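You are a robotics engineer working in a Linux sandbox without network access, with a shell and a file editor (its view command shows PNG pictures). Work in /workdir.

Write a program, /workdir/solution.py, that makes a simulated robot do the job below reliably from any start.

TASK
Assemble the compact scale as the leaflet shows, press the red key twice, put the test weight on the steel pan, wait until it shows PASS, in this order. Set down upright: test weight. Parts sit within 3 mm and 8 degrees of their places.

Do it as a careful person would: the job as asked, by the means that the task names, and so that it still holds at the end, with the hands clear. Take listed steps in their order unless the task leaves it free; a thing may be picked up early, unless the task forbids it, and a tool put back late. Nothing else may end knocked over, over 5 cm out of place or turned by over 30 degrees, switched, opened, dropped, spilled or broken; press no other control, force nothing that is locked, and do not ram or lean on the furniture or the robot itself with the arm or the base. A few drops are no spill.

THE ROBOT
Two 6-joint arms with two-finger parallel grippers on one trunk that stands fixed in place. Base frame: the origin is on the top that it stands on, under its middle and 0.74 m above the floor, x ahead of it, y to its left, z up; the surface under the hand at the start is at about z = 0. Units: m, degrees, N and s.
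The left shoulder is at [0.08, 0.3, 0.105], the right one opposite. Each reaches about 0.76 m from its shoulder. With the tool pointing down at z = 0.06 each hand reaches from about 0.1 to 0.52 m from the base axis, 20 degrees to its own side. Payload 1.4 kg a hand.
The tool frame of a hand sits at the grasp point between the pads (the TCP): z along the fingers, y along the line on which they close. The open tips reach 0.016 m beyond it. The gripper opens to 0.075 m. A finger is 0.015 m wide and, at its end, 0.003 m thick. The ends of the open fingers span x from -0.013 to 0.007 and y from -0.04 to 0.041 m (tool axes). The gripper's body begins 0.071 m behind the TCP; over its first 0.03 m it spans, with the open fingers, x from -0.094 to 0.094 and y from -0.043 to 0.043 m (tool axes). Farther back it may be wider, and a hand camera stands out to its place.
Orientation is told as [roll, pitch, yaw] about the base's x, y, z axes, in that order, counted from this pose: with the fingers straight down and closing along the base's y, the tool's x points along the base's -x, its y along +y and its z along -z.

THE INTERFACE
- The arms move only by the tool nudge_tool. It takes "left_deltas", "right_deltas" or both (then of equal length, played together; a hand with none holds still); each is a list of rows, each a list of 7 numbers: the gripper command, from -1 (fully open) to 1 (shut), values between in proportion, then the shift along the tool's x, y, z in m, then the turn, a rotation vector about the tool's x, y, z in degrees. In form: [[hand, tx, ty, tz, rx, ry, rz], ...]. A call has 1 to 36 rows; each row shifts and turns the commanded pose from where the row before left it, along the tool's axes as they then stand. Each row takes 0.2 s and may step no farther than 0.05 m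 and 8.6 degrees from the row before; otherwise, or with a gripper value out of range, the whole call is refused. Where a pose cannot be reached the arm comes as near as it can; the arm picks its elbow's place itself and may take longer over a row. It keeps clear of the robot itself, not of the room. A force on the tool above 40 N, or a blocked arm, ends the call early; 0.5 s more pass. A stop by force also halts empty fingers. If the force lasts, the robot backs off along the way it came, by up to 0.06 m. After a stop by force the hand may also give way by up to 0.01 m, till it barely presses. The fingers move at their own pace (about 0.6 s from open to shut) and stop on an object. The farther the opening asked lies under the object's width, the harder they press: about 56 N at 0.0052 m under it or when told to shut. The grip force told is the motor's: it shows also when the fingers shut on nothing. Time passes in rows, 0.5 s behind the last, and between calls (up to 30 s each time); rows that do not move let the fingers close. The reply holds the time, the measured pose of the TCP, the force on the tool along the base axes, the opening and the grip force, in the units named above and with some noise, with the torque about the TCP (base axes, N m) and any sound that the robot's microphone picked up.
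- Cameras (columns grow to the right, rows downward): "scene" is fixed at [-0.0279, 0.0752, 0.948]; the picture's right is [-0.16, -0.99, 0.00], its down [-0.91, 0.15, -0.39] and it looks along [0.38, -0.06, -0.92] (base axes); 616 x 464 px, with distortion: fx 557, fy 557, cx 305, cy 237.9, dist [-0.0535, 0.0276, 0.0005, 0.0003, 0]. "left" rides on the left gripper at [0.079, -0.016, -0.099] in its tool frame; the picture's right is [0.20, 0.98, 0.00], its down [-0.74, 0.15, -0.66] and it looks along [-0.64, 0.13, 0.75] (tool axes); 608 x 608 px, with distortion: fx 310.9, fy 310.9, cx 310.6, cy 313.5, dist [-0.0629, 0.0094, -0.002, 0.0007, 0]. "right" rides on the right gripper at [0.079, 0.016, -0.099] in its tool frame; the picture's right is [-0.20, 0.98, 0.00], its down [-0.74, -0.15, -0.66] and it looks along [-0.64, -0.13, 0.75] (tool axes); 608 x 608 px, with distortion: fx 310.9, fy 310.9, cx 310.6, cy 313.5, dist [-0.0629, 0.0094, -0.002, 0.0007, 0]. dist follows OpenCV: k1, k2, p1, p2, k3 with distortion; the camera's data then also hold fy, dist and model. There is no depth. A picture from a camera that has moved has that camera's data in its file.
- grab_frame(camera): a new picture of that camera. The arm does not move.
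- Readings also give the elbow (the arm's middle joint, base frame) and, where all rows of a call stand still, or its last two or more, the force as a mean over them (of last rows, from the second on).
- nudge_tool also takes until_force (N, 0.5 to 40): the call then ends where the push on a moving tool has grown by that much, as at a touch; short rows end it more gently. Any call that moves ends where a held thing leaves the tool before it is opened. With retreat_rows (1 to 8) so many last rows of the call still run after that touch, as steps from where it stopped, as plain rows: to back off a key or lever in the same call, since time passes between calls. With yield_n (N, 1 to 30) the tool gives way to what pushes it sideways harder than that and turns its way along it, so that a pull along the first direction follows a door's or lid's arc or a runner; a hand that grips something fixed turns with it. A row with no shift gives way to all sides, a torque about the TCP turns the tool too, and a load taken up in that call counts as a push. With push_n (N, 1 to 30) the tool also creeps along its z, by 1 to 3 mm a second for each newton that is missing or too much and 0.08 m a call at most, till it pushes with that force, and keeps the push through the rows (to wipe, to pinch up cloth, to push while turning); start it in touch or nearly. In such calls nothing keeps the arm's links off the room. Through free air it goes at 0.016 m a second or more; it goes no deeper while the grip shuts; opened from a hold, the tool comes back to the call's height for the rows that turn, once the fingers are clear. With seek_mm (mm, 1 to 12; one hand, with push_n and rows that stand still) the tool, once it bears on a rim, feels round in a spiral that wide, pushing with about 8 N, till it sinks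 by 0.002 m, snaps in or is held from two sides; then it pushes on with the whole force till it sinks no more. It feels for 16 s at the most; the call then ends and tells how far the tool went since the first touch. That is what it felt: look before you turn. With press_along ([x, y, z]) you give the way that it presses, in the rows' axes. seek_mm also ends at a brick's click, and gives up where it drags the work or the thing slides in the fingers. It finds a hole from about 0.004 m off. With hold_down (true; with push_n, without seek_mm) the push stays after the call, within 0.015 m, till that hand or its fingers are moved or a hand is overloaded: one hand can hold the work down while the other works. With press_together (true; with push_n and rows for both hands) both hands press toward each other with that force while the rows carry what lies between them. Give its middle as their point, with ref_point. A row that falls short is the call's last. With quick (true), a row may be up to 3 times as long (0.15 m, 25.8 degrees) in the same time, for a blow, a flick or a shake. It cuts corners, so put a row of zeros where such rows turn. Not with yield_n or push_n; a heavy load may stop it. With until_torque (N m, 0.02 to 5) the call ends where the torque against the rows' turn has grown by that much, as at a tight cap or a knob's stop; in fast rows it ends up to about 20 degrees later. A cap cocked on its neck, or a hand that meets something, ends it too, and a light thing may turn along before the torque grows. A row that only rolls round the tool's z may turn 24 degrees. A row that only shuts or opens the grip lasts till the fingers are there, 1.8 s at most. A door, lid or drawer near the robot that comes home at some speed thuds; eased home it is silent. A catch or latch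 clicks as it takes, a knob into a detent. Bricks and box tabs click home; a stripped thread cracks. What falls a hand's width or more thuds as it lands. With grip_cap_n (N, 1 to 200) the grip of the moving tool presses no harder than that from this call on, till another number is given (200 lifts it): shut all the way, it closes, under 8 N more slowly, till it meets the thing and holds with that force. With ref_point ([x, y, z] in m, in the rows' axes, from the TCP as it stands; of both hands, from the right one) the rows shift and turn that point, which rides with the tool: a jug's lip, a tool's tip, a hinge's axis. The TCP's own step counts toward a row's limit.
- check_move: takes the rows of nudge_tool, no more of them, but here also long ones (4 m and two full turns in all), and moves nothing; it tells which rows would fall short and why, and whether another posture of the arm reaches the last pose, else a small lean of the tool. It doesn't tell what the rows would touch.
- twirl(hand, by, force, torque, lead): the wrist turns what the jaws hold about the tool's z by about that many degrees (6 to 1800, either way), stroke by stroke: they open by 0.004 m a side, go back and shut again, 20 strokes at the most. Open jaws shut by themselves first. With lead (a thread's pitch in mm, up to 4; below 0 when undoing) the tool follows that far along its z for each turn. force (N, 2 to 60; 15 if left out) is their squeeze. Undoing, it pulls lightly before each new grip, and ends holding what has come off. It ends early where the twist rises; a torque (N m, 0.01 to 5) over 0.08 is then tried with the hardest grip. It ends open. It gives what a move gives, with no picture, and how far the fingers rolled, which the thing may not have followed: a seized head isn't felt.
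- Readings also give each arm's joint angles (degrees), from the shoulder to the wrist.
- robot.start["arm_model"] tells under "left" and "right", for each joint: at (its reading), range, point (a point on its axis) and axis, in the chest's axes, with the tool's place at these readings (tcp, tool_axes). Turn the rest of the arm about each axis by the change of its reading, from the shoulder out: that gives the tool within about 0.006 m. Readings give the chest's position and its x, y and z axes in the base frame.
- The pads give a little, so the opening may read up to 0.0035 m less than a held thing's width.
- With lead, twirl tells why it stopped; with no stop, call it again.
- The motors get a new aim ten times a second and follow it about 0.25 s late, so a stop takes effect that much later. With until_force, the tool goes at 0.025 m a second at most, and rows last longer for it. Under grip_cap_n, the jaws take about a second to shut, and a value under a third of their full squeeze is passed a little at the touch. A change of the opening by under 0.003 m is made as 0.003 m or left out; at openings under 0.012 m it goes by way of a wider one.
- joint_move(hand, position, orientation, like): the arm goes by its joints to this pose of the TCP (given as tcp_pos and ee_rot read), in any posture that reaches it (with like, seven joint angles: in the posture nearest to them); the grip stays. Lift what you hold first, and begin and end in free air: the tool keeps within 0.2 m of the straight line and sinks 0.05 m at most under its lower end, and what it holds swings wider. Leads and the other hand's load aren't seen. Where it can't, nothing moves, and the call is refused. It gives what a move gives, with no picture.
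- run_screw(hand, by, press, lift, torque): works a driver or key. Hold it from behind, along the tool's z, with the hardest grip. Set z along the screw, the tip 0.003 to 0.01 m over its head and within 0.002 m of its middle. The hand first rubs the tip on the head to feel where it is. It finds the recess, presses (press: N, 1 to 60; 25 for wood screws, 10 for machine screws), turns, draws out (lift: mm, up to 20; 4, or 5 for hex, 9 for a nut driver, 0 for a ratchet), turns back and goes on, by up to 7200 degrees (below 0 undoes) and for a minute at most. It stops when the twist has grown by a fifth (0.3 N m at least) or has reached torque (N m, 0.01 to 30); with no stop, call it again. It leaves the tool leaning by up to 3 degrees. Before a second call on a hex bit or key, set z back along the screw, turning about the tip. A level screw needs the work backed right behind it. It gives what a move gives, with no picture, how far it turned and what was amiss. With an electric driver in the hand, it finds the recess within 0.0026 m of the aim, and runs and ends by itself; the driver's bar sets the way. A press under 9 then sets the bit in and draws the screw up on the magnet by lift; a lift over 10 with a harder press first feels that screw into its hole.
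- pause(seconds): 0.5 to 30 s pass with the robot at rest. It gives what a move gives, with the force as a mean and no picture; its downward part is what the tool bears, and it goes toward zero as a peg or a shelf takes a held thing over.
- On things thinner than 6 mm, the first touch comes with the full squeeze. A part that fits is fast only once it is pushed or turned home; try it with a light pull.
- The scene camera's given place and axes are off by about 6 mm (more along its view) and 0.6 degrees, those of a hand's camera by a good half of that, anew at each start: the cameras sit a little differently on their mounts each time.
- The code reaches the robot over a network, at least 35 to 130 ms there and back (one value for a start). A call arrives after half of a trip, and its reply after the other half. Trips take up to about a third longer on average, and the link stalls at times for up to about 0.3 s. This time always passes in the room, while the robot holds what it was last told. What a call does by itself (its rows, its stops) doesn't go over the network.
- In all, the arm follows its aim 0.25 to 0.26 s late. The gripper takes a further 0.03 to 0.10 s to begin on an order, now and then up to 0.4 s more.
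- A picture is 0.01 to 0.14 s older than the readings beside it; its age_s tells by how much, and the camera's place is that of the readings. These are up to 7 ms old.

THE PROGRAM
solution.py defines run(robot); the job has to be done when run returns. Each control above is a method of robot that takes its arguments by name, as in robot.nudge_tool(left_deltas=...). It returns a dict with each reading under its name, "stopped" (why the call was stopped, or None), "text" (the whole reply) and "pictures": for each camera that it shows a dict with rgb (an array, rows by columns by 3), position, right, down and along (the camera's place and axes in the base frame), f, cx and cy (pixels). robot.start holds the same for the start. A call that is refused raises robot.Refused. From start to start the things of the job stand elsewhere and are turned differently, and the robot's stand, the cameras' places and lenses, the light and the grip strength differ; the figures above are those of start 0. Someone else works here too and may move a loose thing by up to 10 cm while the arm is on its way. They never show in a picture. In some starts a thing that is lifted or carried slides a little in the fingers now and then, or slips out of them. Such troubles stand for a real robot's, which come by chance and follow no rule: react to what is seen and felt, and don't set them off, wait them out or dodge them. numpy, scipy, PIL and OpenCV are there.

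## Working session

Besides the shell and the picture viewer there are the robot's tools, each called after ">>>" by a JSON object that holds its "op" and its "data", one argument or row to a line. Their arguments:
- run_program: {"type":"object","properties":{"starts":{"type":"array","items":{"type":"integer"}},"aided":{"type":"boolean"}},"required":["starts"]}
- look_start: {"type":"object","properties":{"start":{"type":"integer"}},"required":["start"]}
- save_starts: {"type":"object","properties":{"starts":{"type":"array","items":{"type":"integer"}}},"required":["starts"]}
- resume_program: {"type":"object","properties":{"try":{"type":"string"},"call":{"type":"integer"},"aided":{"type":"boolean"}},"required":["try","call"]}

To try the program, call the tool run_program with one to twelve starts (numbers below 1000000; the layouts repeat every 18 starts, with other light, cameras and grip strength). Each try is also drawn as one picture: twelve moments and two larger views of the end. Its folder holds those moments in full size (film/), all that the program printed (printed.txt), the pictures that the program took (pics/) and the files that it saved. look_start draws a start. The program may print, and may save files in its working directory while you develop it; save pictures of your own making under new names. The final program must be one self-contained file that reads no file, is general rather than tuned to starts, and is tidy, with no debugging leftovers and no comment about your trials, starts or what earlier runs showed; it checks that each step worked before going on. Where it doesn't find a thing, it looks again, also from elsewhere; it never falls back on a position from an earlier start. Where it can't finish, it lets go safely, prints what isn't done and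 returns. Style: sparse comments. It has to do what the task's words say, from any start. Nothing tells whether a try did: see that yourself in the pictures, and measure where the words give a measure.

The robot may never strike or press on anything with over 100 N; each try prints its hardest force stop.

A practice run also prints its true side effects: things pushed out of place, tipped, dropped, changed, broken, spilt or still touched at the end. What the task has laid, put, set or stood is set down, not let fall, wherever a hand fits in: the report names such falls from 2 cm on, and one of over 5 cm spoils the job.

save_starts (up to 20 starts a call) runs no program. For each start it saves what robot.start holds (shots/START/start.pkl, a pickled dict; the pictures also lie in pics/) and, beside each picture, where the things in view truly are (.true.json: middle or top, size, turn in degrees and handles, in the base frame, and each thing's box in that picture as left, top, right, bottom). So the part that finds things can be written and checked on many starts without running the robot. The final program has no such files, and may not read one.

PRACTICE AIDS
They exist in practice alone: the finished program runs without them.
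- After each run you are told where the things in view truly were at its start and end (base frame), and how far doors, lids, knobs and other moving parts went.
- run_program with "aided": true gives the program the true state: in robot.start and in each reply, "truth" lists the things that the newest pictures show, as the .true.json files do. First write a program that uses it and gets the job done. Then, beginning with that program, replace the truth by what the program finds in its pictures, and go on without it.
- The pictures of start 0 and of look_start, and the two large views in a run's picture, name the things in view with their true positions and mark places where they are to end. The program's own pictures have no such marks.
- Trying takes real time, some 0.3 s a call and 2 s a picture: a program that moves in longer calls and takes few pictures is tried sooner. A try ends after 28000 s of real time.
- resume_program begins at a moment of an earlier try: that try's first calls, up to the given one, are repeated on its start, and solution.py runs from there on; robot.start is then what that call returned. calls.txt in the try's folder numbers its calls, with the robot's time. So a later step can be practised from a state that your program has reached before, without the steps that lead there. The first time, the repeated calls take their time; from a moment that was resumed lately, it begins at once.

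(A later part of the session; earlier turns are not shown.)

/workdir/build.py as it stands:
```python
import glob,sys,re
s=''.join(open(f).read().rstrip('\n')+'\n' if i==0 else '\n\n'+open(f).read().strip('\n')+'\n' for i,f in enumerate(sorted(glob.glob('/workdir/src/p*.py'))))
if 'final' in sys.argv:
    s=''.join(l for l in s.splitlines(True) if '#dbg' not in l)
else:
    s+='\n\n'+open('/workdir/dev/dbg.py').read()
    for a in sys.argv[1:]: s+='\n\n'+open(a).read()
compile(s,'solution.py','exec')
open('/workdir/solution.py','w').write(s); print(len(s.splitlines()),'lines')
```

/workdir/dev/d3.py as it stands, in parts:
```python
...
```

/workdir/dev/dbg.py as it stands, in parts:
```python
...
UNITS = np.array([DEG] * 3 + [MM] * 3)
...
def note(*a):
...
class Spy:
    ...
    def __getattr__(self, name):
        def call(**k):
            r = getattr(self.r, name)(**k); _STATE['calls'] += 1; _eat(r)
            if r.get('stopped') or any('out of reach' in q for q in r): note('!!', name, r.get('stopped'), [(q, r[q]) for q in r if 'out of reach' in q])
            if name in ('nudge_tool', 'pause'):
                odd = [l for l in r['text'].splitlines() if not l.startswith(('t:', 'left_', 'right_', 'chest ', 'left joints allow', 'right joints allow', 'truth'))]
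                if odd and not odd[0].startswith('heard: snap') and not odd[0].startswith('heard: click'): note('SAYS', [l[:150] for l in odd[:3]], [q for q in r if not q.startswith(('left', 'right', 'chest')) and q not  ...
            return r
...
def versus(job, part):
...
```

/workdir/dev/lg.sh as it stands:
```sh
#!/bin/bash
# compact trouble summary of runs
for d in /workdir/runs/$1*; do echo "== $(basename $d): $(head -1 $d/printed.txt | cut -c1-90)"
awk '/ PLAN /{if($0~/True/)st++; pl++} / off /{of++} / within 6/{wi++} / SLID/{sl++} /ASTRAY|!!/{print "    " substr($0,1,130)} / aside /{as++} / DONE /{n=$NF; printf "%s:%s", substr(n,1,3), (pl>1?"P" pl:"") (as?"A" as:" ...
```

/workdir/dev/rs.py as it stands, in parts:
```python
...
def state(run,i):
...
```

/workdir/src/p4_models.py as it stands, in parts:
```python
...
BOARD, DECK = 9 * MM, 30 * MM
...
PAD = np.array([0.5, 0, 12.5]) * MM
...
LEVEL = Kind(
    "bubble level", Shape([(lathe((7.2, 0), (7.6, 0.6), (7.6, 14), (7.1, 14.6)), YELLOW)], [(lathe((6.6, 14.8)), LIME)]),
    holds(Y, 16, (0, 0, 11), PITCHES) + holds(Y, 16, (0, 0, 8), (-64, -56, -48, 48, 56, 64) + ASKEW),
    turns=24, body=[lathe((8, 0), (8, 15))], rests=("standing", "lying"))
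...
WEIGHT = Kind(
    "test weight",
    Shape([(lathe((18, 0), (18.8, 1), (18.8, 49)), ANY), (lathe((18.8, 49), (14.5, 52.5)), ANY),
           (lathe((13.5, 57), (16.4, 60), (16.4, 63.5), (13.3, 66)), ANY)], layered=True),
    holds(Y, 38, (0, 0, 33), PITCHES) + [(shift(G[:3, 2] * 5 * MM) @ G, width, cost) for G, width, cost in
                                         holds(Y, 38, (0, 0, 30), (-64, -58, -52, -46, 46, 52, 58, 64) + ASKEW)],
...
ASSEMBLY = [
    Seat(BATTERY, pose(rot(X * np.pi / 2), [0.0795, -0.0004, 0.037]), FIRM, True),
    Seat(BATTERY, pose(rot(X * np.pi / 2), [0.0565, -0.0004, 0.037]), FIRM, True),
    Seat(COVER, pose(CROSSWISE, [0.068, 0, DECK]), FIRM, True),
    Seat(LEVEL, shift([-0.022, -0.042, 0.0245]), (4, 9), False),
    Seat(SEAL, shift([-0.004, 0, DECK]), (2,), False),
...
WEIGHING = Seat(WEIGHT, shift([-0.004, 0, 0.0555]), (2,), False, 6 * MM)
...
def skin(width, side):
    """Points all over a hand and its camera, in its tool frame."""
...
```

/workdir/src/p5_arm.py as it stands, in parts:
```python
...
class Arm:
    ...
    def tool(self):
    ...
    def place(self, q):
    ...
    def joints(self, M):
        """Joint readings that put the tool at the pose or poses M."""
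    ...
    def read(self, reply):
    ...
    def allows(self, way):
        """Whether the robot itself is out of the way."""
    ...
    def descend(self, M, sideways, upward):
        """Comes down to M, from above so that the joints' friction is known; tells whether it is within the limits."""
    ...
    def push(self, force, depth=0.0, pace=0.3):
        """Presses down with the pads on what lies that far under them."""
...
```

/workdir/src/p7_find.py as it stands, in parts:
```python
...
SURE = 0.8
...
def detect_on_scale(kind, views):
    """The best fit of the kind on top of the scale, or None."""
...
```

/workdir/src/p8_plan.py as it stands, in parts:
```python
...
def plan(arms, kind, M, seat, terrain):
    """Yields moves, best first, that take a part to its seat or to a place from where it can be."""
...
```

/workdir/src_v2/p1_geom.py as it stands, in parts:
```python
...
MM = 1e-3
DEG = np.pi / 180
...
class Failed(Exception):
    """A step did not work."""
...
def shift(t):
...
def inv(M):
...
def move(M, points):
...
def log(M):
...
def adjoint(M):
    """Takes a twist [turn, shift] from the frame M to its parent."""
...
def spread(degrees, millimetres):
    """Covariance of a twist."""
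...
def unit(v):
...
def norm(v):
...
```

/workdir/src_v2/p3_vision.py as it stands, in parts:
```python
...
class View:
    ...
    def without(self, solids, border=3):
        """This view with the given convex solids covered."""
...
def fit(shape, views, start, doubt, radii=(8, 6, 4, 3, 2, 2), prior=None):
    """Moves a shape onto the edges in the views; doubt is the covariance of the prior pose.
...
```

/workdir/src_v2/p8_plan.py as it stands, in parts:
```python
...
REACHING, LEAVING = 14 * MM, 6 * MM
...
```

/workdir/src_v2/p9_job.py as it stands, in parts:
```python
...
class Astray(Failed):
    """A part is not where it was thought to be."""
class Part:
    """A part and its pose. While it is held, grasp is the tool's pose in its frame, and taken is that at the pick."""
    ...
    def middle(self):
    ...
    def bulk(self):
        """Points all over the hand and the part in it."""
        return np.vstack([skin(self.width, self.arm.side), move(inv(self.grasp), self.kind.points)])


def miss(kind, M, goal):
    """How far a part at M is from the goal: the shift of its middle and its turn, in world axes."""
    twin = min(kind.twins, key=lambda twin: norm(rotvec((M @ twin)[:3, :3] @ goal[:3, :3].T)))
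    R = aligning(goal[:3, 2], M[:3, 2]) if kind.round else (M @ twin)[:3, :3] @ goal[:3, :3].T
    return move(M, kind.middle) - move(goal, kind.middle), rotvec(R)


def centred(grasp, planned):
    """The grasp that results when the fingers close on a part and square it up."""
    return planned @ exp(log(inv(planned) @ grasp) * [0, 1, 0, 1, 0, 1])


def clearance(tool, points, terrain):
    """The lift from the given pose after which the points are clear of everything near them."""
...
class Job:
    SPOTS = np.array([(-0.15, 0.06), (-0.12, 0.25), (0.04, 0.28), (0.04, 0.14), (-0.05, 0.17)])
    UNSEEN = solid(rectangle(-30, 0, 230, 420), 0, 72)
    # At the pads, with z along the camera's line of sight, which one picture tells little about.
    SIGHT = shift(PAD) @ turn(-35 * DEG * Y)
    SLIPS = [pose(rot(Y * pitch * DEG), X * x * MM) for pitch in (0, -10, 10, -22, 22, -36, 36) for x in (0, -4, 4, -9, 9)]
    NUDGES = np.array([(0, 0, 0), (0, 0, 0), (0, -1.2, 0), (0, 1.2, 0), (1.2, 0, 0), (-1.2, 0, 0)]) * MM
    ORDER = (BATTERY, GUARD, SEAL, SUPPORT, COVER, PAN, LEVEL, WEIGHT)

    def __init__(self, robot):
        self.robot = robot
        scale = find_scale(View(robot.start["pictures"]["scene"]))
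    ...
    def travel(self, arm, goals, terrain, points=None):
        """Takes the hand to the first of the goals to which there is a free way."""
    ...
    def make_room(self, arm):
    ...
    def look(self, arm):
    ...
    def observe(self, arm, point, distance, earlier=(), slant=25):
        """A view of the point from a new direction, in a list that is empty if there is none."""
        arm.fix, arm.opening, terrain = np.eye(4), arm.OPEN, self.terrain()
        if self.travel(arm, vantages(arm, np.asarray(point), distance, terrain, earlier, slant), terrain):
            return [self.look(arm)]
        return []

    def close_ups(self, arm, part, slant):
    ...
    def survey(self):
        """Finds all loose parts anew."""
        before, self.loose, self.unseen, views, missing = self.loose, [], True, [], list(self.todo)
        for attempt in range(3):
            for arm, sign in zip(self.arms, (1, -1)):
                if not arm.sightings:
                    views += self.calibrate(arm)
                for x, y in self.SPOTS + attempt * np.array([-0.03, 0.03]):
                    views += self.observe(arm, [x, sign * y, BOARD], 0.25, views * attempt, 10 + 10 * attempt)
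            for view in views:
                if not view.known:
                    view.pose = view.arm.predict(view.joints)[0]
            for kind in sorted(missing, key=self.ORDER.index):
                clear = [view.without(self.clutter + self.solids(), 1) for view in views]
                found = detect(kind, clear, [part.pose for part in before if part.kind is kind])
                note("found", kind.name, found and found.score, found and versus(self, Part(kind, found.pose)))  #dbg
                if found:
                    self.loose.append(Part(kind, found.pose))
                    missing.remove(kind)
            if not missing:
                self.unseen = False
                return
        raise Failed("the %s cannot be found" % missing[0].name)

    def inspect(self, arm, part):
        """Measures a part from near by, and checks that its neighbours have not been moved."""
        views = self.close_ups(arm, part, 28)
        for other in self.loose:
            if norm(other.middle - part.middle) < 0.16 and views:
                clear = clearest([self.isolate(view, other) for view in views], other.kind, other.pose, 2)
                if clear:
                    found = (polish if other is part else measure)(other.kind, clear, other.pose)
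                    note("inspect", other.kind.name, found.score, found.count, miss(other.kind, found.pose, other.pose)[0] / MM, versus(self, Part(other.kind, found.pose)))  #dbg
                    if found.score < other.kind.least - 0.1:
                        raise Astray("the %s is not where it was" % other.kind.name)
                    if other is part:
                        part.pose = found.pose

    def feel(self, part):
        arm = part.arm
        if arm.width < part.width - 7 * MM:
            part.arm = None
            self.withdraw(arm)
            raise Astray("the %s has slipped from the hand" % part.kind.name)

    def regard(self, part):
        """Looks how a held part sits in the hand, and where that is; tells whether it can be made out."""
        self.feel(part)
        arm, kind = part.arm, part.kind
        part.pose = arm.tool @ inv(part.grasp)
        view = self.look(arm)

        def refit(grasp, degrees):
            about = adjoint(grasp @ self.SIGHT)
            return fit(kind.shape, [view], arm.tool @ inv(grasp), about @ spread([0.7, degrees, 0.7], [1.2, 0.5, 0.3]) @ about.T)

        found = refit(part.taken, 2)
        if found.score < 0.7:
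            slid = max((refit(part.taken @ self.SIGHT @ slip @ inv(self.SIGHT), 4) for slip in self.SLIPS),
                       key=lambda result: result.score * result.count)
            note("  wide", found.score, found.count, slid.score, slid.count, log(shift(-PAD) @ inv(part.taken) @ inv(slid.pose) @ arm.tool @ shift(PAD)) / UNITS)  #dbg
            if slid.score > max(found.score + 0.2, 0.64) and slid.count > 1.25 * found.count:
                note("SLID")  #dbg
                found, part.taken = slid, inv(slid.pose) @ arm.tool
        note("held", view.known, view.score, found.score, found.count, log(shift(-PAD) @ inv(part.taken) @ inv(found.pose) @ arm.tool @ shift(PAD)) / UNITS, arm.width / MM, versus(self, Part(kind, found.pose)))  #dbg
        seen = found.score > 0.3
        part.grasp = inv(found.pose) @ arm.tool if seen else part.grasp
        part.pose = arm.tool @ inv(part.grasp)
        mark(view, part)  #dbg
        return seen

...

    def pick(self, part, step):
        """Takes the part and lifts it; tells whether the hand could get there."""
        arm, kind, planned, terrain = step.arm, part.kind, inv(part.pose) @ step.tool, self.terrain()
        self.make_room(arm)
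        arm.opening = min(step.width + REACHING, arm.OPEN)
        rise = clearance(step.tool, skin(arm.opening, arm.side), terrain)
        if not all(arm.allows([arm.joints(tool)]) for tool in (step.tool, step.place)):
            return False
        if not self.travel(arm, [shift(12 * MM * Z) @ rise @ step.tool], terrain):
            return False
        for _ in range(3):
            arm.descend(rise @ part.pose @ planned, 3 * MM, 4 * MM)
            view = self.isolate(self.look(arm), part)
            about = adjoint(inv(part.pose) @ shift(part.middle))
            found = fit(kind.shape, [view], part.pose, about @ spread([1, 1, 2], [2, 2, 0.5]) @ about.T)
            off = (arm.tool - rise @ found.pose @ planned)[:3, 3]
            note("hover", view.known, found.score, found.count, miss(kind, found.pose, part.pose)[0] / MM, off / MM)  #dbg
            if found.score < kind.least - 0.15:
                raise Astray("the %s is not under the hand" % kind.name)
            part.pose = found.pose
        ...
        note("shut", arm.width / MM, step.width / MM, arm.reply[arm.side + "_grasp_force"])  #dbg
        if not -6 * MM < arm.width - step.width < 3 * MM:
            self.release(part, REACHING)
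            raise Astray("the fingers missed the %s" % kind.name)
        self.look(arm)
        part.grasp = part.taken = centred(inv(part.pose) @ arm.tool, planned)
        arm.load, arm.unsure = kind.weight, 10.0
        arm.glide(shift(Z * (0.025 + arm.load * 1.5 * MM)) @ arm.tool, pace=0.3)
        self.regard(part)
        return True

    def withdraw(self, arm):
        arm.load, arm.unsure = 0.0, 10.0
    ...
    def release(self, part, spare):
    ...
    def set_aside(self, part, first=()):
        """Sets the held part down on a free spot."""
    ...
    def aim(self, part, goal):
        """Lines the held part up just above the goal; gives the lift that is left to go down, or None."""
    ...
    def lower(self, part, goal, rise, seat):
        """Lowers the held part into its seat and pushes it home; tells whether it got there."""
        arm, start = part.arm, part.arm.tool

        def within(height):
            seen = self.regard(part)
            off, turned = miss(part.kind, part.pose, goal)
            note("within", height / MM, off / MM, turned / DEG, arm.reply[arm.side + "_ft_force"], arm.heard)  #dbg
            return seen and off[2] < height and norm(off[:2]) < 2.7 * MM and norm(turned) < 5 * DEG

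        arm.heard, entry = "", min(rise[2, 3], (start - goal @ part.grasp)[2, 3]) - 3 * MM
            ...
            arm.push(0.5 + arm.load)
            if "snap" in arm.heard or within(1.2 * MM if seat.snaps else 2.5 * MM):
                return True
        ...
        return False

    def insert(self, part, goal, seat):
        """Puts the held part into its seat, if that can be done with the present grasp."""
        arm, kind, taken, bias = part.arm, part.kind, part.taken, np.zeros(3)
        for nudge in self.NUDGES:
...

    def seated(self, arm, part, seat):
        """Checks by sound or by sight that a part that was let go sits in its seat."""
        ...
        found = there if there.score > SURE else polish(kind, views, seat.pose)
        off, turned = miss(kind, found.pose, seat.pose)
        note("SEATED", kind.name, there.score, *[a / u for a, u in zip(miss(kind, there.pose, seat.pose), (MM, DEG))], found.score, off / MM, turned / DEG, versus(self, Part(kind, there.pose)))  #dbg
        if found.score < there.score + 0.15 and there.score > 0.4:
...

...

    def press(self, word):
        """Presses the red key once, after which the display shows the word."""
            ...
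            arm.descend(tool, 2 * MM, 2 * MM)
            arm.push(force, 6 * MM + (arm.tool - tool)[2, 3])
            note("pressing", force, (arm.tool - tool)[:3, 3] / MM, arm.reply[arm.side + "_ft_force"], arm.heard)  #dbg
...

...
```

```bash
cd /workdir; python3 - <<'E'
def sub(f,a,b,n=1):
    s=open('src/'+f).read(); assert s.count(a)>=1,(f,a); assert n==0 or s.count(a)==n,(f,a,s.count(a)); open('src/'+f,'w').write(s.replace(a,b))
def between(f,a,b,new):
    s=open('src/'+f).read(); i=s.index(a); j=s.index(b,i); open('src/'+f,'w').write(s[:i]+new+s[j:])
J='p9_job.py'
between(J,'    # At the pads, with z','    NUDGES','')
sub(J,'''        return np.vstack([skin(self.width, self.arm.side), move(inv(self.grasp), self.kind.points)])
''','''        return np.vstack([skin(self.width, self.arm.side), move(inv(self.grasp), self.kind.points)])

    def in_hand(self, view, slides, lower=0.0):
        """Fits the part as it was taken, or so much lower; it may have slid along the given tool directions."""
        doubt, about = spread([0.7, 1.5, 0.7], [0.4, 0.5, 0.4]), adjoint(self.taken @ shift(PAD))
        slides = np.array(slides) * [1, 0, 1] * 1.2 * MM
        doubt[3:, 3:] += slides.T @ slides
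        return fit(self.kind.shape, [view], shift(-lower * Z) @ self.arm.tool @ inv(self.taken), about @ doubt @ about.T)
''')
sub(J,'''def centred(grasp''','''def sits(M, seat):
    off, turned = miss(seat.kind, M, seat.pose)
    return norm(off) < seat.tolerance and norm(turned) < 6 * DEG


def centred(grasp''')
sub(J,'''                note("found", kind.name, found and found.score, found and versus(self, Part(kind, found.pose)))  #dbg
''','''                if any(part.kind is kind and part.origin is not None for part in before) and not (found and found.score > SURE):
                    found = max(filter(None, [found, self.search_scale(kind)]), key=merit, default=None)
                note("found", kind.name, found and found.score, found and versus(self, Part(kind, found.pose)))  #dbg
''')
sub(J,'''    def inspect(self''','''    def search_scale(self, kind):
        """Looks for a part that may have fallen onto the scale."""
        views, twins = [], [corners for part in self.loose + self.fitted if part.kind is kind for corners in part.solids]
        for arm, slant in zip(self.arms[::-1], (5, 25)):
            views += self.observe(arm, DECK * Z, 0.23, views, slant)
        return detect_on_scale(kind, [view.without(twins, 1) for view in views]) if views else None

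    def inspect(self''')
between(J,'''        view = self.look(arm)

        def refit''','''        seen = found.score > 0.3''','''        view, uprights = self.look(arm), [arm.tool[2, :3], (part.origin @ part.taken)[2, :3]]
        found = part.in_hand(view, uprights)
        if found.score < 0.5:
            slid = part.in_hand(view, uprights, 5 * MM)
            note("  SLID" if slid.score > found.score + 0.15 else "  wide", found.score, slid.score)  #dbg
            found = slid if slid.score > found.score + 0.15 else found
        note("held", view.known, view.score, found.score, found.count, log(shift(-PAD) @ inv(part.taken) @ inv(found.pose) @ arm.tool @ shift(PAD)) / UNITS, arm.width / MM, versus(self, Part(kind, found.pose)))  #dbg
''')
sub(J,'''        arm, kind = part.arm, part.kind
        part.pose = arm.tool @ inv(part.grasp)
        view, uprights''','''        arm = part.arm
        kind = part.kind  #dbg
        part.pose = arm.tool @ inv(part.grasp)
        view, uprights''')
between(J,'    def pick(self','        for _ in range(3):\n            arm.descend(rise @ part.pose','''    def approach(self, step, barred):
        """Takes the open hand over a part; gives the lift that is left to go down, or bars a pose of the move."""
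        arm, terrain = step.arm, self.terrain()
        self.make_room(arm)
        arm.opening = min(step.width + REACHING, arm.OPEN)
        rise = clearance(step.tool, skin(arm.opening, arm.side), terrain)
        if not arm.allows([arm.joints(step.place)]):
            barred.add(step.place.tobytes())
        elif arm.allows([arm.joints(step.tool)]) and self.travel(arm, [shift(12 * MM * Z) @ rise @ step.tool], terrain):
            return rise
        else:
            barred.add(step.tool.tobytes())
        return None

    def pick(self, part, step, rise):
        """Takes the part under the hand and lifts it."""
        arm, kind, planned = step.arm, part.kind, inv(part.pose) @ step.tool
''')
sub(J,'''        self.look(arm)
        part.grasp = part.taken = centred(inv(part.pose) @ arm.tool, planned)
''','''        view = self.look(arm)
        part.taken = centred(inv(part.pose) @ arm.tool, planned)
        found = part.in_hand(view, [np.cross(arm.tool[2, :3], Y)])
        part.grasp = part.taken = inv(found.pose) @ arm.tool if found.score > 0.3 else part.taken
''')
sub(J,'''        self.regard(part)
        return True

    def withdraw''','''        self.regard(part)

    def withdraw''')
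sub(J,'within(1.2 * MM if seat.snaps else 2.5 * MM)','within(1.2 * MM if seat.snaps else 4 * MM)')
between(J,'        arm, kind, taken, bias = ','    def seated','''        bias = np.zeros(3)
        for nudge in self.NUDGES:
            aimed = shift(bias if bias.any() else nudge) @ goal
            rise = self.aim(part, aimed)
            if rise is None:
                return False
            if self.lower(part, aimed, rise, seat):
                return True
            # A part that has landed on a rim is highest on that side.
            high = np.cross(Z, miss(part.kind, part.pose, aimed)[1])
            bias = (aimed - goal)[:3, 3] - 1.2 * MM * unit(high) if norm(high) > 3.5 * DEG else np.zeros(3)
        return False

''')
between(J,'        off, turned = miss(kind, found.pose, seat.pose)\n        note("SEATED"','    def press(','''        note("SEATED", kind.name, there.score, *[a / u for a, u in zip(miss(kind, there.pose, seat.pose), (MM, DEG))], found.score, miss(kind, found.pose, seat.pose)[0] / MM, versus(self, Part(kind, there.pose)))  #dbg
        found = there if there.score > max(0.4, found.score - 0.15) else found
        if found.score < 0.4:
            raise Astray("the %s is not in its place" % kind.name)
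        part.pose = found.pose
        return sits(part.pose, seat)

    def fetch(self, seat):
        """Picks up a part for the seat; gives it, the move that was chosen and the part's goal."""
        def moves(part):
            return plan(self.arms, part.kind, part.pose, seat.pose, self.terrain(part))

        options = [(step, part) for part in self.loose if part.kind is seat.kind for step in itertools.islice(moves(part), 1)]
        for first, part in sorted(options, key=lambda option: option[0].cost):
            self.inspect(first.arm, part)
            barred = set()
            for step in moves(part):
                if len(barred) < 40 and barred.isdisjoint([step.tool.tobytes(), step.place.tobytes()]):
                    note("PLAN", part.kind.name, step.arm.side, step.cost, step.staged, step.width, step.goal[:3, 3] / MM, step.tool[:3, 2])  #dbg
                    goal, rise = step.place @ inv(step.tool) @ part.pose, self.approach(step, barred)
                    if rise is not None:
                        self.pick(part, step, rise)
                        return part, step, goal
        raise Failed("there is no way to take the %s" % seat.kind.name)

    def bring(self, seat):
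        """Makes one move towards filling the seat; gives the part if it then sits there."""
        try:
            part, step, goal = self.fetch(seat)
            if step.staged or not self.insert(part, goal, seat):
                self.set_aside(part, [goal] * step.staged)
                return None
            self.release(part, LEAVING)
            return part if self.seated(step.arm, part, seat) else None
        except Astray as trouble:
            print("Looking again: %s." % trouble)
            note("ASTRAY", trouble)  #dbg
            self.survey()
            return next((part for part in self.loose if part.kind is seat.kind and not seat.snaps and sits(part.pose, seat)), None)

    # ------------------------------------------------------------ the steps

    def install(self, seat):
        for _ in range(10):
            part = self.bring(seat)
            if part:
                note("DONE", part.kind.name)  #dbg
                part.pose = seat.pose
                self.loose.remove(part)
                self.fitted.append(part)
                self.todo.remove(part.kind)
                return
        raise Failed("the %s does not go into its place" % seat.kind.name)

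''')
sub(J,'arm.push(force, 6 * MM + (arm.tool - tool)[2, 3])','arm.push(force, 6 * MM + (arm.tool - tool)[2, 3], pace=0.05)')
sub('../dev/dbg.py',"if odd and not odd[0].startswith('heard: snap')","odd = [l for l in odd if not l.startswith('stops so far')]\n                if odd and not odd[0].startswith('heard: snap')")
E
sed -i 's/head -1 $d\/printed.txt/grep -v "^Looking" $d\/printed.txt | head -1/' dev/lg.sh
python3 build.py; cd dev; cat rs1.py | head -20; time python3 d3.py 010_start* 022_start0 025_start1
```

```text
1654 lines
from rs import *
import sys
for run,i,sk in (('024_start4',44,2),('024_start6',47,2),('023_start5',51,3)):
    job,arm,part,v=state(run,i)
    T=job.terrain(part); P=part.bulk()
    cost,tool=grasp_costs(arm,part.kind,ASSEMBLY[sk].pose,T,part.grasp[None],np.array([part.width]),LEAVING)
    high=shift(.01*Z)@clearance(tool[0],P,T)@tool[0]; print(cost,T.gaps(high[None],P),high[:3,3])
    w=route(arm,high,T,P); print(w and [(arm.place(q)[:3,3]/MM).round() for q in w])
010_start11: bat 0.96 1.2 | bat 0.74 0.7 | gua 0.91 2.0 | sea 0.93 1.4 | sup 0.84 1.3 | cov 0.96 0.8 | pan 0.99 0.8 | lev 0.84 0.6 | wei 0.59 1.6 | 35
010_start14: bat 0.94 0.8 | bat 0.93 0.9 | gua 0.94 1.8 | sea 0.88 0.5 | sup 0.81 1.9 | cov 0.94 0.7 | pan 1.00 0.2 | lev 0.85 0.5 | wei 0.66 1.1 | 35
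010_start15: bat 0.96 1.4 | bat 0.81 0.4 | gua 0.95 1.7 | sea 0.89 3.3 | sup 0.78 1.3 | cov 1.00 3.8 | pan 0.94 0.6 | lev 0.64 1.6 | wei 0.64 1.6 | 44
010_start4: bat 0.94 0.9 | bat 0.94 1.2 | gua 0.90 1.2 | sea 0.92 0.3 | sup 0.73 1.3 | cov 0.97 0.4 | pan 0.97 1.1 | lev 0.83 0.6 | wei 0.70 0.8 | 35
010_start5: bat 0.95 1.2 | bat 0.95 0.8 | gua 0.94 1.7 | sea 0.89 1.1 | sup 0.82 1.9 | cov 0.95 1.7 | pan 0.99 1.4 | lev 0.83 0.9 | wei 0.68 0.9 | 33
010_start6: bat 0.97 0.8 | bat 0.88 1.2 | gua 0.94 1.5 | sea 0.80 0.8 | sup 0.86 1.9 | cov 0.96 1.0 | pan 0.98 0.5 | lev 0.87 0.9 | wei 0.69 1.1 | 40
022_start0: bat 0.95 0.7 | bat 0.98 1.1 | gua 0.92 0.6 | sea 0.81 2.0 | sup 0.78 1.3 | cov 0.92 0.6 | pan 0.99 1.2 | lev 0.94 0.4 | wei 0.66 1.2 | 34
025_start1: bat 0.98 0.9 | bat 0.97 0.9 | gua 0.89 0.8 | sea 0.78 0.8 | sup 0.85 1.6 | cov 0.97 0.8 | pan 0.98 0.8 | lev 0.96 0.8 | wei 0.70 0.9 | 43
real	5m1.657s
user	5m4.391s
sys	0m2.914s
```

```bash
cd /workdir/dev; cat > rs2.py <<'E'
from rs import *
for run,i,k,seat in (('025_start6',-1,LEVEL,ASSEMBLY[3]),('025_start4',119,WEIGHT,WEIGHING),('025_start1',60,LEVEL,ASSEMBLY[3])):
    D=pickle.load(open(f'/workdir/runs/{run}/log.pkl','rb')); i=i%len(D['V'])
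    job,arm,part,v=state(run,i)
    for a in job.arms: a.fix=np.eye(4)
    part=[p for p in job.loose if p.kind is k][0]; t=time.time()
    ms=list(plan(job.arms,k,part.pose,seat.pose,job.terrain(part))); print(run,part.middle.round(3),len(ms),round(time.time()-t,1))
    seen=set()
    for m in ms:
        if m.tool.tobytes() not in seen and len(seen)<8:
            seen.add(m.tool.tobytes()); print('  ',m.arm.side,round(m.cost,1),m.staged,m.tool[:3,2].round(2),'->',m.place[:3,2].round(2),(m.goal[:3,3]/MM).round(),m.goal[2,2].round(2),(m.arm.joints(m.tool)/DEG).round())
E
python3 rs2.py
```

```text
025_start6 [-0.17   0.148  0.008] 285 3.9
   left 8.7 True [ 0.17  0.13 -0.98] -> [-0.12 -0.21 -0.97] [ 6. 98. 17.] 0.0 [ 58. -19. 143.  57. 100.  94.]
   left 9.3 True [-0.02 -0.02 -1.  ] -> [ 0. -0. -1.] [ 6. 98. 17.] 0.0 [ 43. -18. 144.  54.  87.  79.]
   right 9.8 True [ 0.33  0.25 -0.91] -> [ 0.38 -0.22 -0.9 ] [-92. -98.  17.] 0.0 [ 80.  34.  83.  47. 105.  36.]
   left 11.1 True [-0.24 -0.18 -0.95] -> [ 0.14  0.24 -0.96] [ 6. 98. 17.] 0.0 [ 29. -10. 143.  53.  72.  64.]
   left 11.1 True [ 0.17  0.13 -0.98] -> [-0.12 -0.21 -0.97] [ 6. 98. 17.] 0.0 [ 84.  -8. 140.  54.  99. -60.]
   right 11.6 True [-0.17  0.19 -0.97] -> [ 0.  0. -1.] [ -94. -100.   17.] 0.0 [69. 48. 62. 67. 75. 29.]
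   left 12.2 True [-0.02 -0.02 -1.  ] -> [-0. -0. -1.] [ 6. 98. 17.] 0.0 [ 72. -16. 142.  53.  86. -72.]
   left 14.4 True [-0.24 -0.18 -0.95] -> [ 0.14  0.24 -0.96] [ 6. 98. 17.] 0.0 [ 56. -20. 143.  55.  70. -88.]
025_start4 [-0.082 -0.316  0.019] 310 1.9
   right 7.0 True [-0.12  0.62 -0.78] -> [ 0.2   0.76 -0.62] [  70. -178.    9.] 1.0 [ -18.   11.  120.   71.   56. -109.]
   right 7.8 True [-0.11  0.7  -0.71] -> [ 0.    0.72 -0.69] [   4. -130.    9.] 1.0 [ -21.   14.  119.   74.   52. -115.]
   right 8.1 True [ 0.08  0.61 -0.79] -> [ 0.79  0.   -0.62] [   4. -130.    9.] 1.0 [-35.  16. 127.  57.  57.  49.]
   right 10.3 True [ 0.08  0.24 -0.97] -> [ 0.21 -0.12 -0.97] [  33. -146.   28.] 0.0 [ -2. -10. 135.  51.  76. -91.]
   right 10.5 True [ 0.08  0.43 -0.9 ] -> [ 0.38 -0.22 -0.9 ] [  33. -146.   28.] 0.0 [ -12.   -7.  134.   54.   63. -102.]
   right 10.8 True [ 0.08  0.52 -0.85] -> [ 0.46 -0.26 -0.85] [  33. -146.   28.] 0.0 [ -16.   -4.  133.   57.   58. -108.]
   right 10.9 True [ 0.07 -0.01 -1.  ] -> [ 0.  0. -1.] [  33. -146.   28.] 0.0 [  9.  -8. 135.  49.  90. -79.]
   right 12.5 True [ 0.08  0.43 -0.9 ] -> [ 0.38 -0.22 -0.9 ] [  33. -146.   28.] 0.0 [-30.   6. 131.  53.  65.  58.]
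025_start1 [-0.062  0.272  0.008] 521 4.8
   left 5.6 True [ 0.   -0.53 -0.85] -> [-0.28 -0.48 -0.83] [ 10. 104.  12.] 0.93 [  -8.  -11.  140.   55.   60. -100.]
   left 5.8 True [ 0.   -0.64 -0.77] -> [ 0.38  0.22 -0.9 ] [ 10. 104.  12.] 0.93 [ -15.   -7.  139.   59.   53. -110.]
   left 6.1 True [ 0.   -0.4  -0.92] -> [-0.   -0.67 -0.74] [ 58. 170.  12.] 0.93 [ -1. -14. 140.  53.  67. -92.]
   left 6.9 True [ 0.   -0.64 -0.77] -> [ 0.44  0.   -0.9 ] [ 10. 104.  12.] 0.93 [-32.  11. 137.  54.  59.  50.]
   left 7.4 True [ 0.   -0.53 -0.85] -> [ 0.56  0.   -0.83] [ 10. 104.  12.] 0.93 [-29.   4. 139.  52.  64.  57.]
   left 8.1 True [ 0.   -0.4  -0.92] -> [ 0.67  0.   -0.74] [ 10. 104.  12.] 0.93 [-24.  -2. 140.  51.  70.  63.]
   left 9.4 True [ 0.   -0.2  -0.98] -> [ 0.24  0.   -0.97] [ 18. 104.  17.] 0.0 [ 11. -14. 139.  51.  79. -80.]
   left 10.0 True [-0.    0.04 -1.  ] -> [ 0.  0. -1.] [ 18. 104.  17.] 0.0 [ 23.  -9. 137.  51.  93. -68.]
```

```bash
cd /workdir; cat > dev/e_wait.py <<'E'
_press = Job.press
def press(self, word):
    _press(self, word)
    if word == "SOOO":
        for _ in range(8): self.robot.pause(seconds=30)
Job.press = press
E
python3 build.py dev/e_wait.py
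```

```text
1662 lines
```

>>> {"op": "run_program", "data": {
  "starts": [2,9,11,12,13,14],
  "aided": true
}}

```text
start 2: the program ran to its end; ended at 1099 s after 617 calls; force stops 0; side effects: none; picture: runs/026_start2/film.png
truly, at the start (base frame, m): dust seal middle [0.358, 0.211, 0.014], turned 103.0 degrees; steel pan middle [0.413, -0.173, 0.014], turned -90.0 degrees; pan guard middle [0.464, -0.296, 0.018], turned -134.0 degrees; penlight battery middle [0.177, -0.016, 0.007], turned 143.0 degrees; penlight battery middle [0.268, 0.26, 0.007], turned 34.0 degrees; battery cover middle [0.392, 0.133, 0.018], turned -165.0 degrees; bubble level middle [0.224, 0.145, 0.008], turned -81.0 degrees; pan support middle [0.247, -0.277, 0.016], turned 144.0 degrees; red key middle [0.305, -0.082, 0.031], slid to -0.0 (shut 0.0, open 0.002); test weight middle [0.335, -0.286, 0.042], turned -171.0 degrees; steel pan top [0.413, -0.173, 0.019], turned -90.0 degrees; compact scale middle [0.368, -0.048, 0.03], turned -90.0 degrees; grey key middle [0.282, -0.082, 0.031], slid to -0.0 (shut 0.0, open 0.002); scale job board middle [0.368, -0.048, 0.012], turned -90.0 degrees; leaflet middle [0.628, -0.048, 0.133], turned -90.0 degrees; duster middle [0.618, 0.652, 0.021], its own corners [[0.557, 0.625, 0.001], [0.523, 0.701, 0.004], [0.632, 0.601, 0.042], [0.673, 0.568, 0.001]], 21% lying open
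truly, at the end (base frame, m): dust seal middle [0.364, -0.048, 0.034], turned 122.0 degrees; steel pan middle [0.364, -0.048, 0.05], turned -90.0 degrees; pan guard middle [0.365, -0.048, 0.038], turned -90.0 degrees; battery cover middle [0.436, -0.048, 0.038], turned 90.0 degrees; bubble level middle [0.346, -0.09, 0.032], turned -19.0 degrees; pan support middle [0.364, -0.048, 0.046], turned 90.0 degrees; red key middle [0.305, -0.082, 0.031], slid to -0.0 (shut 0.0, open 0.002); test weight middle [0.365, -0.05, 0.088], turned -141.0 degrees; steel pan top [0.364, -0.048, 0.055], turned -90.0 degrees; compact scale middle [0.368, -0.048, 0.03], turned -90.0 degrees; grey key middle [0.282, -0.082, 0.031], slid to -0.0 (shut 0.0, open 0.002); scale job board middle [0.368, -0.048, 0.012], turned -90.0 degrees; leaflet middle [0.628, -0.048, 0.133], turned -90.0 degrees; duster middle [0.618, 0.652, 0.021], its own corners [[0.557, 0.625, 0.001], [0.523, 0.701, 0.004], [0.632, 0.601, 0.042], [0.673, 0.568, 0.001]], 21% lying open
truly, parts that move: red key slides from 0 (shut) to 2 (open) mm: -0 at the start, -0 to 1.5 on the way, -0 at the end; grey key slides from 0 (shut) to 2 (open) mm: -0 at the start, -0 to -0 on the way, -0 at the end
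Looking again: the dust seal is not where it was.
The scale is assembled and shows PASS.
calls 617 views 166 t 1099.2 real 1269

start 9: the program ran to its end; ended at 574 s after 389 calls; force stops 0; side effects: none; picture: runs/026_start9/film.png
truly, at the start (base frame, m): dust seal middle [0.246, 0.242, 0.014], turned -40.0 degrees; steel pan middle [0.413, -0.073, 0.014], turned -90.0 degrees; pan guard middle [0.456, -0.16, 0.018], turned 146.0 degrees; penlight battery middle [0.254, 0.178, 0.016], turned 57.0 degrees; penlight battery middle [0.369, 0.19, 0.016], turned -35.0 degrees; battery cover middle [0.478, 0.272, 0.018], turned -133.0 degrees; bubble level middle [0.242, 0.1, 0.017], turned 172.0 degrees; pan support middle [0.247, -0.08, 0.016], turned -124.0 degrees; red key middle [0.305, 0.018, 0.031], slid to -0.0 (shut 0.0, open 0.002); test weight middle [0.363, -0.193, 0.042], turned -145.0 degrees; steel pan top [0.413, -0.073, 0.019], turned -90.0 degrees; compact scale middle [0.368, 0.052, 0.03], turned -90.0 degrees; scale job board middle [0.368, 0.052, 0.012], turned -90.0 degrees; grey key middle [0.282, 0.018, 0.031], slid to -0.0 (shut 0.0, open 0.002); leaflet middle [0.628, 0.052, 0.133], turned -90.0 degrees
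truly, at the end (base frame, m): dust seal middle [0.364, 0.052, 0.034], turned -43.0 degrees; steel pan middle [0.391, -0.013, 0.03], turned -90.0 degrees; pan guard middle [0.364, 0.052, 0.038], turned 90.0 degrees; battery cover middle [0.436, 0.052, 0.038], turned 90.0 degrees; bubble level middle [0.346, 0.01, 0.032], turned 133.0 degrees; pan support middle [0.364, 0.052, 0.046], turned -90.0 degrees; red key middle [0.305, 0.018, 0.031], slid to -0.0 (shut 0.0, open 0.002); test weight middle [0.363, -0.193, 0.042], turned -145.0 degrees; steel pan top [0.391, -0.017, 0.033], turned -90.0 degrees; compact scale middle [0.368, 0.052, 0.03], turned -90.0 degrees; scale job board middle [0.368, 0.052, 0.012], turned -90.0 degrees; grey key middle [0.282, 0.018, 0.031], slid to -0.0 (shut 0.0, open 0.002); leaflet middle [0.628, 0.052, 0.133], turned -90.0 degrees
truly, parts that move: red key slides from 0 (shut) to 2 (open) mm: -0 at the start, -0 to -0 on the way, -0 at the end; grey key slides from 0 (shut) to 2 (open) mm: -0 at the start, -0 to -0 on the way, -0 at the end
Looking again: the steel pan has slipped from the hand.
Stopped: there is no way to take the steel pan. Not done: fit the steel pan; press the red key; press the red key again; put the test weight on the pan; wait for PASS.
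calls 389 views 102 t 574.0 real 696

start 11: the program ran to its end; ended at 929 s after 480 calls; force stops 0; side effects: none; picture: runs/026_start11/film.png
truly, at the start (base frame, m): dust seal middle [0.242, 0.105, 0.014], turned 110.0 degrees; steel pan middle [0.449, -0.16, 0.014], turned -78.0 degrees; pan guard middle [0.38, -0.317, 0.016], turned 77.0 degrees; penlight battery middle [0.2, -0.091, 0.007], turned -99.0 degrees; penlight battery middle [0.31, 0.205, 0.016], turned 18.0 degrees; battery cover middle [0.478, 0.081, 0.018], turned -173.0 degrees; bubble level middle [0.38, 0.06, 0.017], turned -55.0 degrees; pan support middle [0.376, 0.159, 0.016], turned -172.0 degrees; red key middle [0.305, -0.082, 0.031], slid to -0.0 (shut 0.0, open 0.002); test weight middle [0.263, -0.301, 0.042], turned 76.0 degrees; steel pan top [0.449, -0.16, 0.019], turned -78.0 degrees; compact scale middle [0.368, -0.048, 0.03], turned -90.0 degrees; grey key middle [0.282, -0.082, 0.031], slid to -0.0 (shut 0.0, open 0.002); scale job board middle [0.368, -0.048, 0.012], turned -90.0 degrees; leaflet middle [0.628, -0.048, 0.133], turned -90.0 degrees; duster middle [0.618, 0.652, 0.021], its own corners [[0.557, 0.625, 0.001], [0.523, 0.701, 0.004], [0.632, 0.601, 0.042], [0.673, 0.568, 0.001]], 21% lying open
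truly, at the end (base frame, m): dust seal middle [0.364, -0.048, 0.034], turned 11.0 degrees; steel pan middle [0.364, -0.048, 0.05], turned -90.0 degrees; pan guard middle [0.364, -0.048, 0.038], turned 90.0 degrees; battery cover middle [0.436, -0.048, 0.038], turned 90.0 degrees; bubble level middle [0.346, -0.09, 0.032], turned 154.0 degrees; pan support middle [0.364, -0.048, 0.046], turned -91.0 degrees; red key middle [0.305, -0.082, 0.031], slid to -0.0 (shut 0.0, open 0.002); test weight middle [0.365, -0.05, 0.088], turned 126.0 degrees; steel pan top [0.364, -0.048, 0.055], turned -90.0 degrees; compact scale middle [0.368, -0.048, 0.03], turned -90.0 degrees; grey key middle [0.282, -0.082, 0.031], slid to -0.0 (shut 0.0, open 0.002); scale job board middle [0.368, -0.048, 0.012], turned -90.0 degrees; leaflet middle [0.628, -0.048, 0.133], turned -90.0 degrees; duster middle [0.618, 0.652, 0.021], its own corners [[0.557, 0.625, 0.001], [0.523, 0.701, 0.004], [0.632, 0.601, 0.042], [0.673, 0.568, 0.001]], 21% lying open
truly, parts that move: red key slides from 0 (shut) to 2 (open) mm: -0 at the start, -0 to 1.5 on the way, -0 at the end; grey key slides from 0 (shut) to 2 (open) mm: -0 at the start, -0 to -0 on the way, -0 at the end
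Looking again: the pan support is not where it was.
The scale is assembled and shows PASS.
calls 480 views 130 t 928.8 real 953

start 12: the program ran to its end; ended at 324 s after 213 calls; force stops 0; side effects: none; picture: runs/026_start12/film.png
truly, at the start (base frame, m): dust seal middle [0.18, 0.233, 0.013], turned -91.0 degrees; steel pan middle [0.406, -0.139, 0.014], turned 151.0 degrees; pan guard middle [0.415, -0.259, 0.017], turned 120.0 degrees; penlight battery middle [0.175, 0.015, 0.014], turned 160.0 degrees; penlight battery middle [0.185, 0.091, 0.016], turned -159.0 degrees; battery cover middle [0.422, 0.124, 0.018], turned -4.0 degrees; bubble level middle [0.279, 0.179, 0.017], turned 178.0 degrees; pan support middle [0.186, -0.106, 0.016], turned -59.0 degrees; red key middle [0.255, -0.032, 0.031], slid to -0.0 (shut 0.0, open 0.002); test weight middle [0.281, -0.186, 0.042], turned 34.0 degrees; steel pan top [0.406, -0.139, 0.019], turned 151.0 degrees; compact scale middle [0.318, 0.002, 0.03], turned -90.0 degrees; leaflet middle [0.573, 0.04, 0.133], turned -91.0 degrees; scale job board middle [0.318, 0.002, 0.012], turned -90.0 degrees; grey key middle [0.232, -0.032, 0.031], slid to -0.0 (shut 0.0, open 0.002); duster middle [0.568, 0.702, 0.021], its own corners [[0.507, 0.675, 0.001], [0.473, 0.751, 0.004], [0.582, 0.651, 0.042], [0.623, 0.618, 0.001]], 21% lying open
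truly, at the end (base frame, m): dust seal middle [0.18, 0.233, 0.013], turned -91.0 degrees; steel pan middle [0.406, -0.139, 0.014], turned 151.0 degrees; pan guard middle [0.415, -0.26, 0.017], turned 120.0 degrees; battery cover middle [0.386, 0.002, 0.038], turned -90.0 degrees; bubble level middle [0.296, -0.04, 0.031], turned -153.0 degrees; pan support middle [0.186, -0.106, 0.016], turned -59.0 degrees; red key middle [0.255, -0.032, 0.031], slid to -0.0 (shut 0.0, open 0.002); test weight middle [0.281, -0.186, 0.042], turned 34.0 degrees; steel pan top [0.406, -0.139, 0.019], turned 151.0 degrees; compact scale middle [0.318, 0.002, 0.03], turned -90.0 degrees; leaflet middle [0.573, 0.04, 0.133], turned -91.0 degrees; scale job board middle [0.318, 0.002, 0.012], turned -90.0 degrees; grey key middle [0.232, -0.032, 0.031], slid to -0.0 (shut 0.0, open 0.002)
truly, parts that move: red key slides from 0 (shut) to 2 (open) mm: -0 at the start, -0 to -0 on the way, -0 at the end; grey key slides from 0 (shut) to 2 (open) mm: -0 at the start, -0 to -0 on the way, -0 at the end
Stopped: there is no way to take the dust seal. Not done: fit the dust seal; fit the pan guard; fit the pan support; fit the steel pan; press the red key; press the red key again; put the test weight on the pan; wait for PASS.
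calls 213 views 53 t 324.0 real 394

start 13: the program ran to its end; ended at 790 s after 420 calls; force stops 0; side effects: none; picture: runs/026_start13/film.png
truly, at the start (base frame, m): dust seal middle [0.18, 0.134, 0.012], turned 101.0 degrees; steel pan middle [0.37, -0.081, 0.014], turned 77.0 degrees; pan guard middle [0.392, -0.186, 0.018], turned 64.0 degrees; penlight battery middle [0.204, 0.293, 0.016], turned -67.0 degrees; penlight battery middle [0.278, 0.182, 0.016], turned -90.0 degrees; battery cover middle [0.404, 0.225, 0.018], turned -36.0 degrees; bubble level middle [0.32, 0.161, 0.017], turned -29.0 degrees; pan support middle [0.276, -0.101, 0.016], turned 88.0 degrees; red key middle [0.255, 0.018, 0.031], slid to -0.0 (shut 0.0, open 0.002); test weight middle [0.238, -0.165, 0.042], turned -123.0 degrees; steel pan top [0.37, -0.081, 0.019], turned 77.0 degrees; compact scale middle [0.318, 0.052, 0.03], turned -90.0 degrees; leaflet middle [0.584, 0.089, 0.133], turned -91.0 degrees; scale job board middle [0.318, 0.052, 0.012], turned -90.0 degrees; grey key middle [0.232, 0.018, 0.031], slid to -0.0 (shut 0.0, open 0.002)
truly, at the end (base frame, m): steel pan middle [0.314, 0.052, 0.05], turned 90.0 degrees; pan guard middle [0.315, 0.052, 0.038], turned 90.0 degrees; battery cover middle [0.386, 0.052, 0.038], turned -90.0 degrees; bubble level middle [0.296, 0.01, 0.032], turned 3.0 degrees; red key middle [0.255, 0.018, 0.031], slid to -0.0 (shut 0.0, open 0.002); test weight middle [0.314, 0.052, 0.088], turned -110.0 degrees; steel pan top [0.314, 0.052, 0.055], turned 90.0 degrees; compact scale middle [0.318, 0.052, 0.03], turned -90.0 degrees; leaflet middle [0.584, 0.089, 0.133], turned -91.0 degrees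; scale job board middle [0.318, 0.052, 0.012], turned -90.0 degrees; grey key middle [0.232, 0.018, 0.031], slid to -0.0 (shut 0.0, open 0.002)
truly, parts that move: red key slides from 0 (shut) to 2 (open) mm: -0 at the start, -0 to 1.5 on the way, -0 at the end; grey key slides from 0 (shut) to 2 (open) mm: -0 at the start, -0 to -0 on the way, -0 at the end
The scale is assembled and shows PASS.
calls 420 views 108 t 789.8 real 741

start 14: the program ran to its end; ended at 929 s after 500 calls; force stops 0; side effects: none; picture: runs/026_start14/film.png
truly, at the start (base frame, m): dust seal middle [0.335, 0.021, 0.014], turned 56.0 degrees; steel pan middle [0.47, 0.027, 0.014], turned 6.0 degrees; pan guard middle [0.456, -0.336, 0.018], turned -10.0 degrees; penlight battery middle [0.308, -0.195, 0.016], turned 37.0 degrees; penlight battery middle [0.279, 0.16, 0.016], turned 110.0 degrees; battery cover middle [0.474, 0.133, 0.018], turned -112.0 degrees; bubble level middle [0.262, -0.206, 0.017], turned 88.0 degrees; pan support middle [0.322, -0.273, 0.016], turned -154.0 degrees; red key middle [0.305, -0.132, 0.031], slid to -0.0 (shut 0.0, open 0.002); test weight middle [0.239, -0.291, 0.042], turned -99.0 degrees; steel pan top [0.47, 0.027, 0.019], turned 6.0 degrees; compact scale middle [0.368, -0.098, 0.03], turned -90.0 degrees; grey key middle [0.282, -0.132, 0.031], slid to -0.0 (shut 0.0, open 0.002); scale job board middle [0.368, -0.098, 0.012], turned -90.0 degrees; leaflet middle [0.628, -0.098, 0.133], turned -90.0 degrees; duster middle [0.618, 0.602, 0.021], its own corners [[0.557, 0.575, 0.001], [0.523, 0.651, 0.004], [0.632, 0.551, 0.042], [0.673, 0.518, 0.001]], 21% lying open
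truly, at the end (base frame, m): steel pan middle [0.364, -0.098, 0.05], turned 90.0 degrees; pan guard middle [0.365, -0.096, 0.038], turned 90.0 degrees; battery cover middle [0.437, -0.097, 0.038], turned 90.0 degrees; bubble level middle [0.346, -0.139, 0.032], turned 89.0 degrees; red key middle [0.306, -0.131, 0.031], slid to -0.0 (shut 0.0, open 0.002); test weight middle [0.364, -0.098, 0.088], turned -72.0 degrees; steel pan top [0.364, -0.098, 0.055], turned 90.0 degrees; compact scale middle [0.369, -0.097, 0.03], turned -90.0 degrees; grey key middle [0.283, -0.131, 0.031], slid to -0.0 (shut 0.0, open 0.002); scale job board middle [0.368, -0.098, 0.012], turned -90.0 degrees; leaflet middle [0.628, -0.098, 0.133], turned -90.0 degrees; duster middle [0.618, 0.602, 0.021], its own corners [[0.557, 0.575, 0.001], [0.523, 0.651, 0.004], [0.632, 0.551, 0.042], [0.673, 0.518, 0.001]], 21% lying open
truly, parts that move: red key slides from 0 (shut) to 2 (open) mm: -0 at the start, -0 to 1.5 on the way, -0 at the end; grey key slides from 0 (shut) to 2 (open) mm: -0 at the start, -0 to -0 on the way, -0 at the end
The scale is assembled and shows PASS.
calls 500 views 129 t 928.9 real 975
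```

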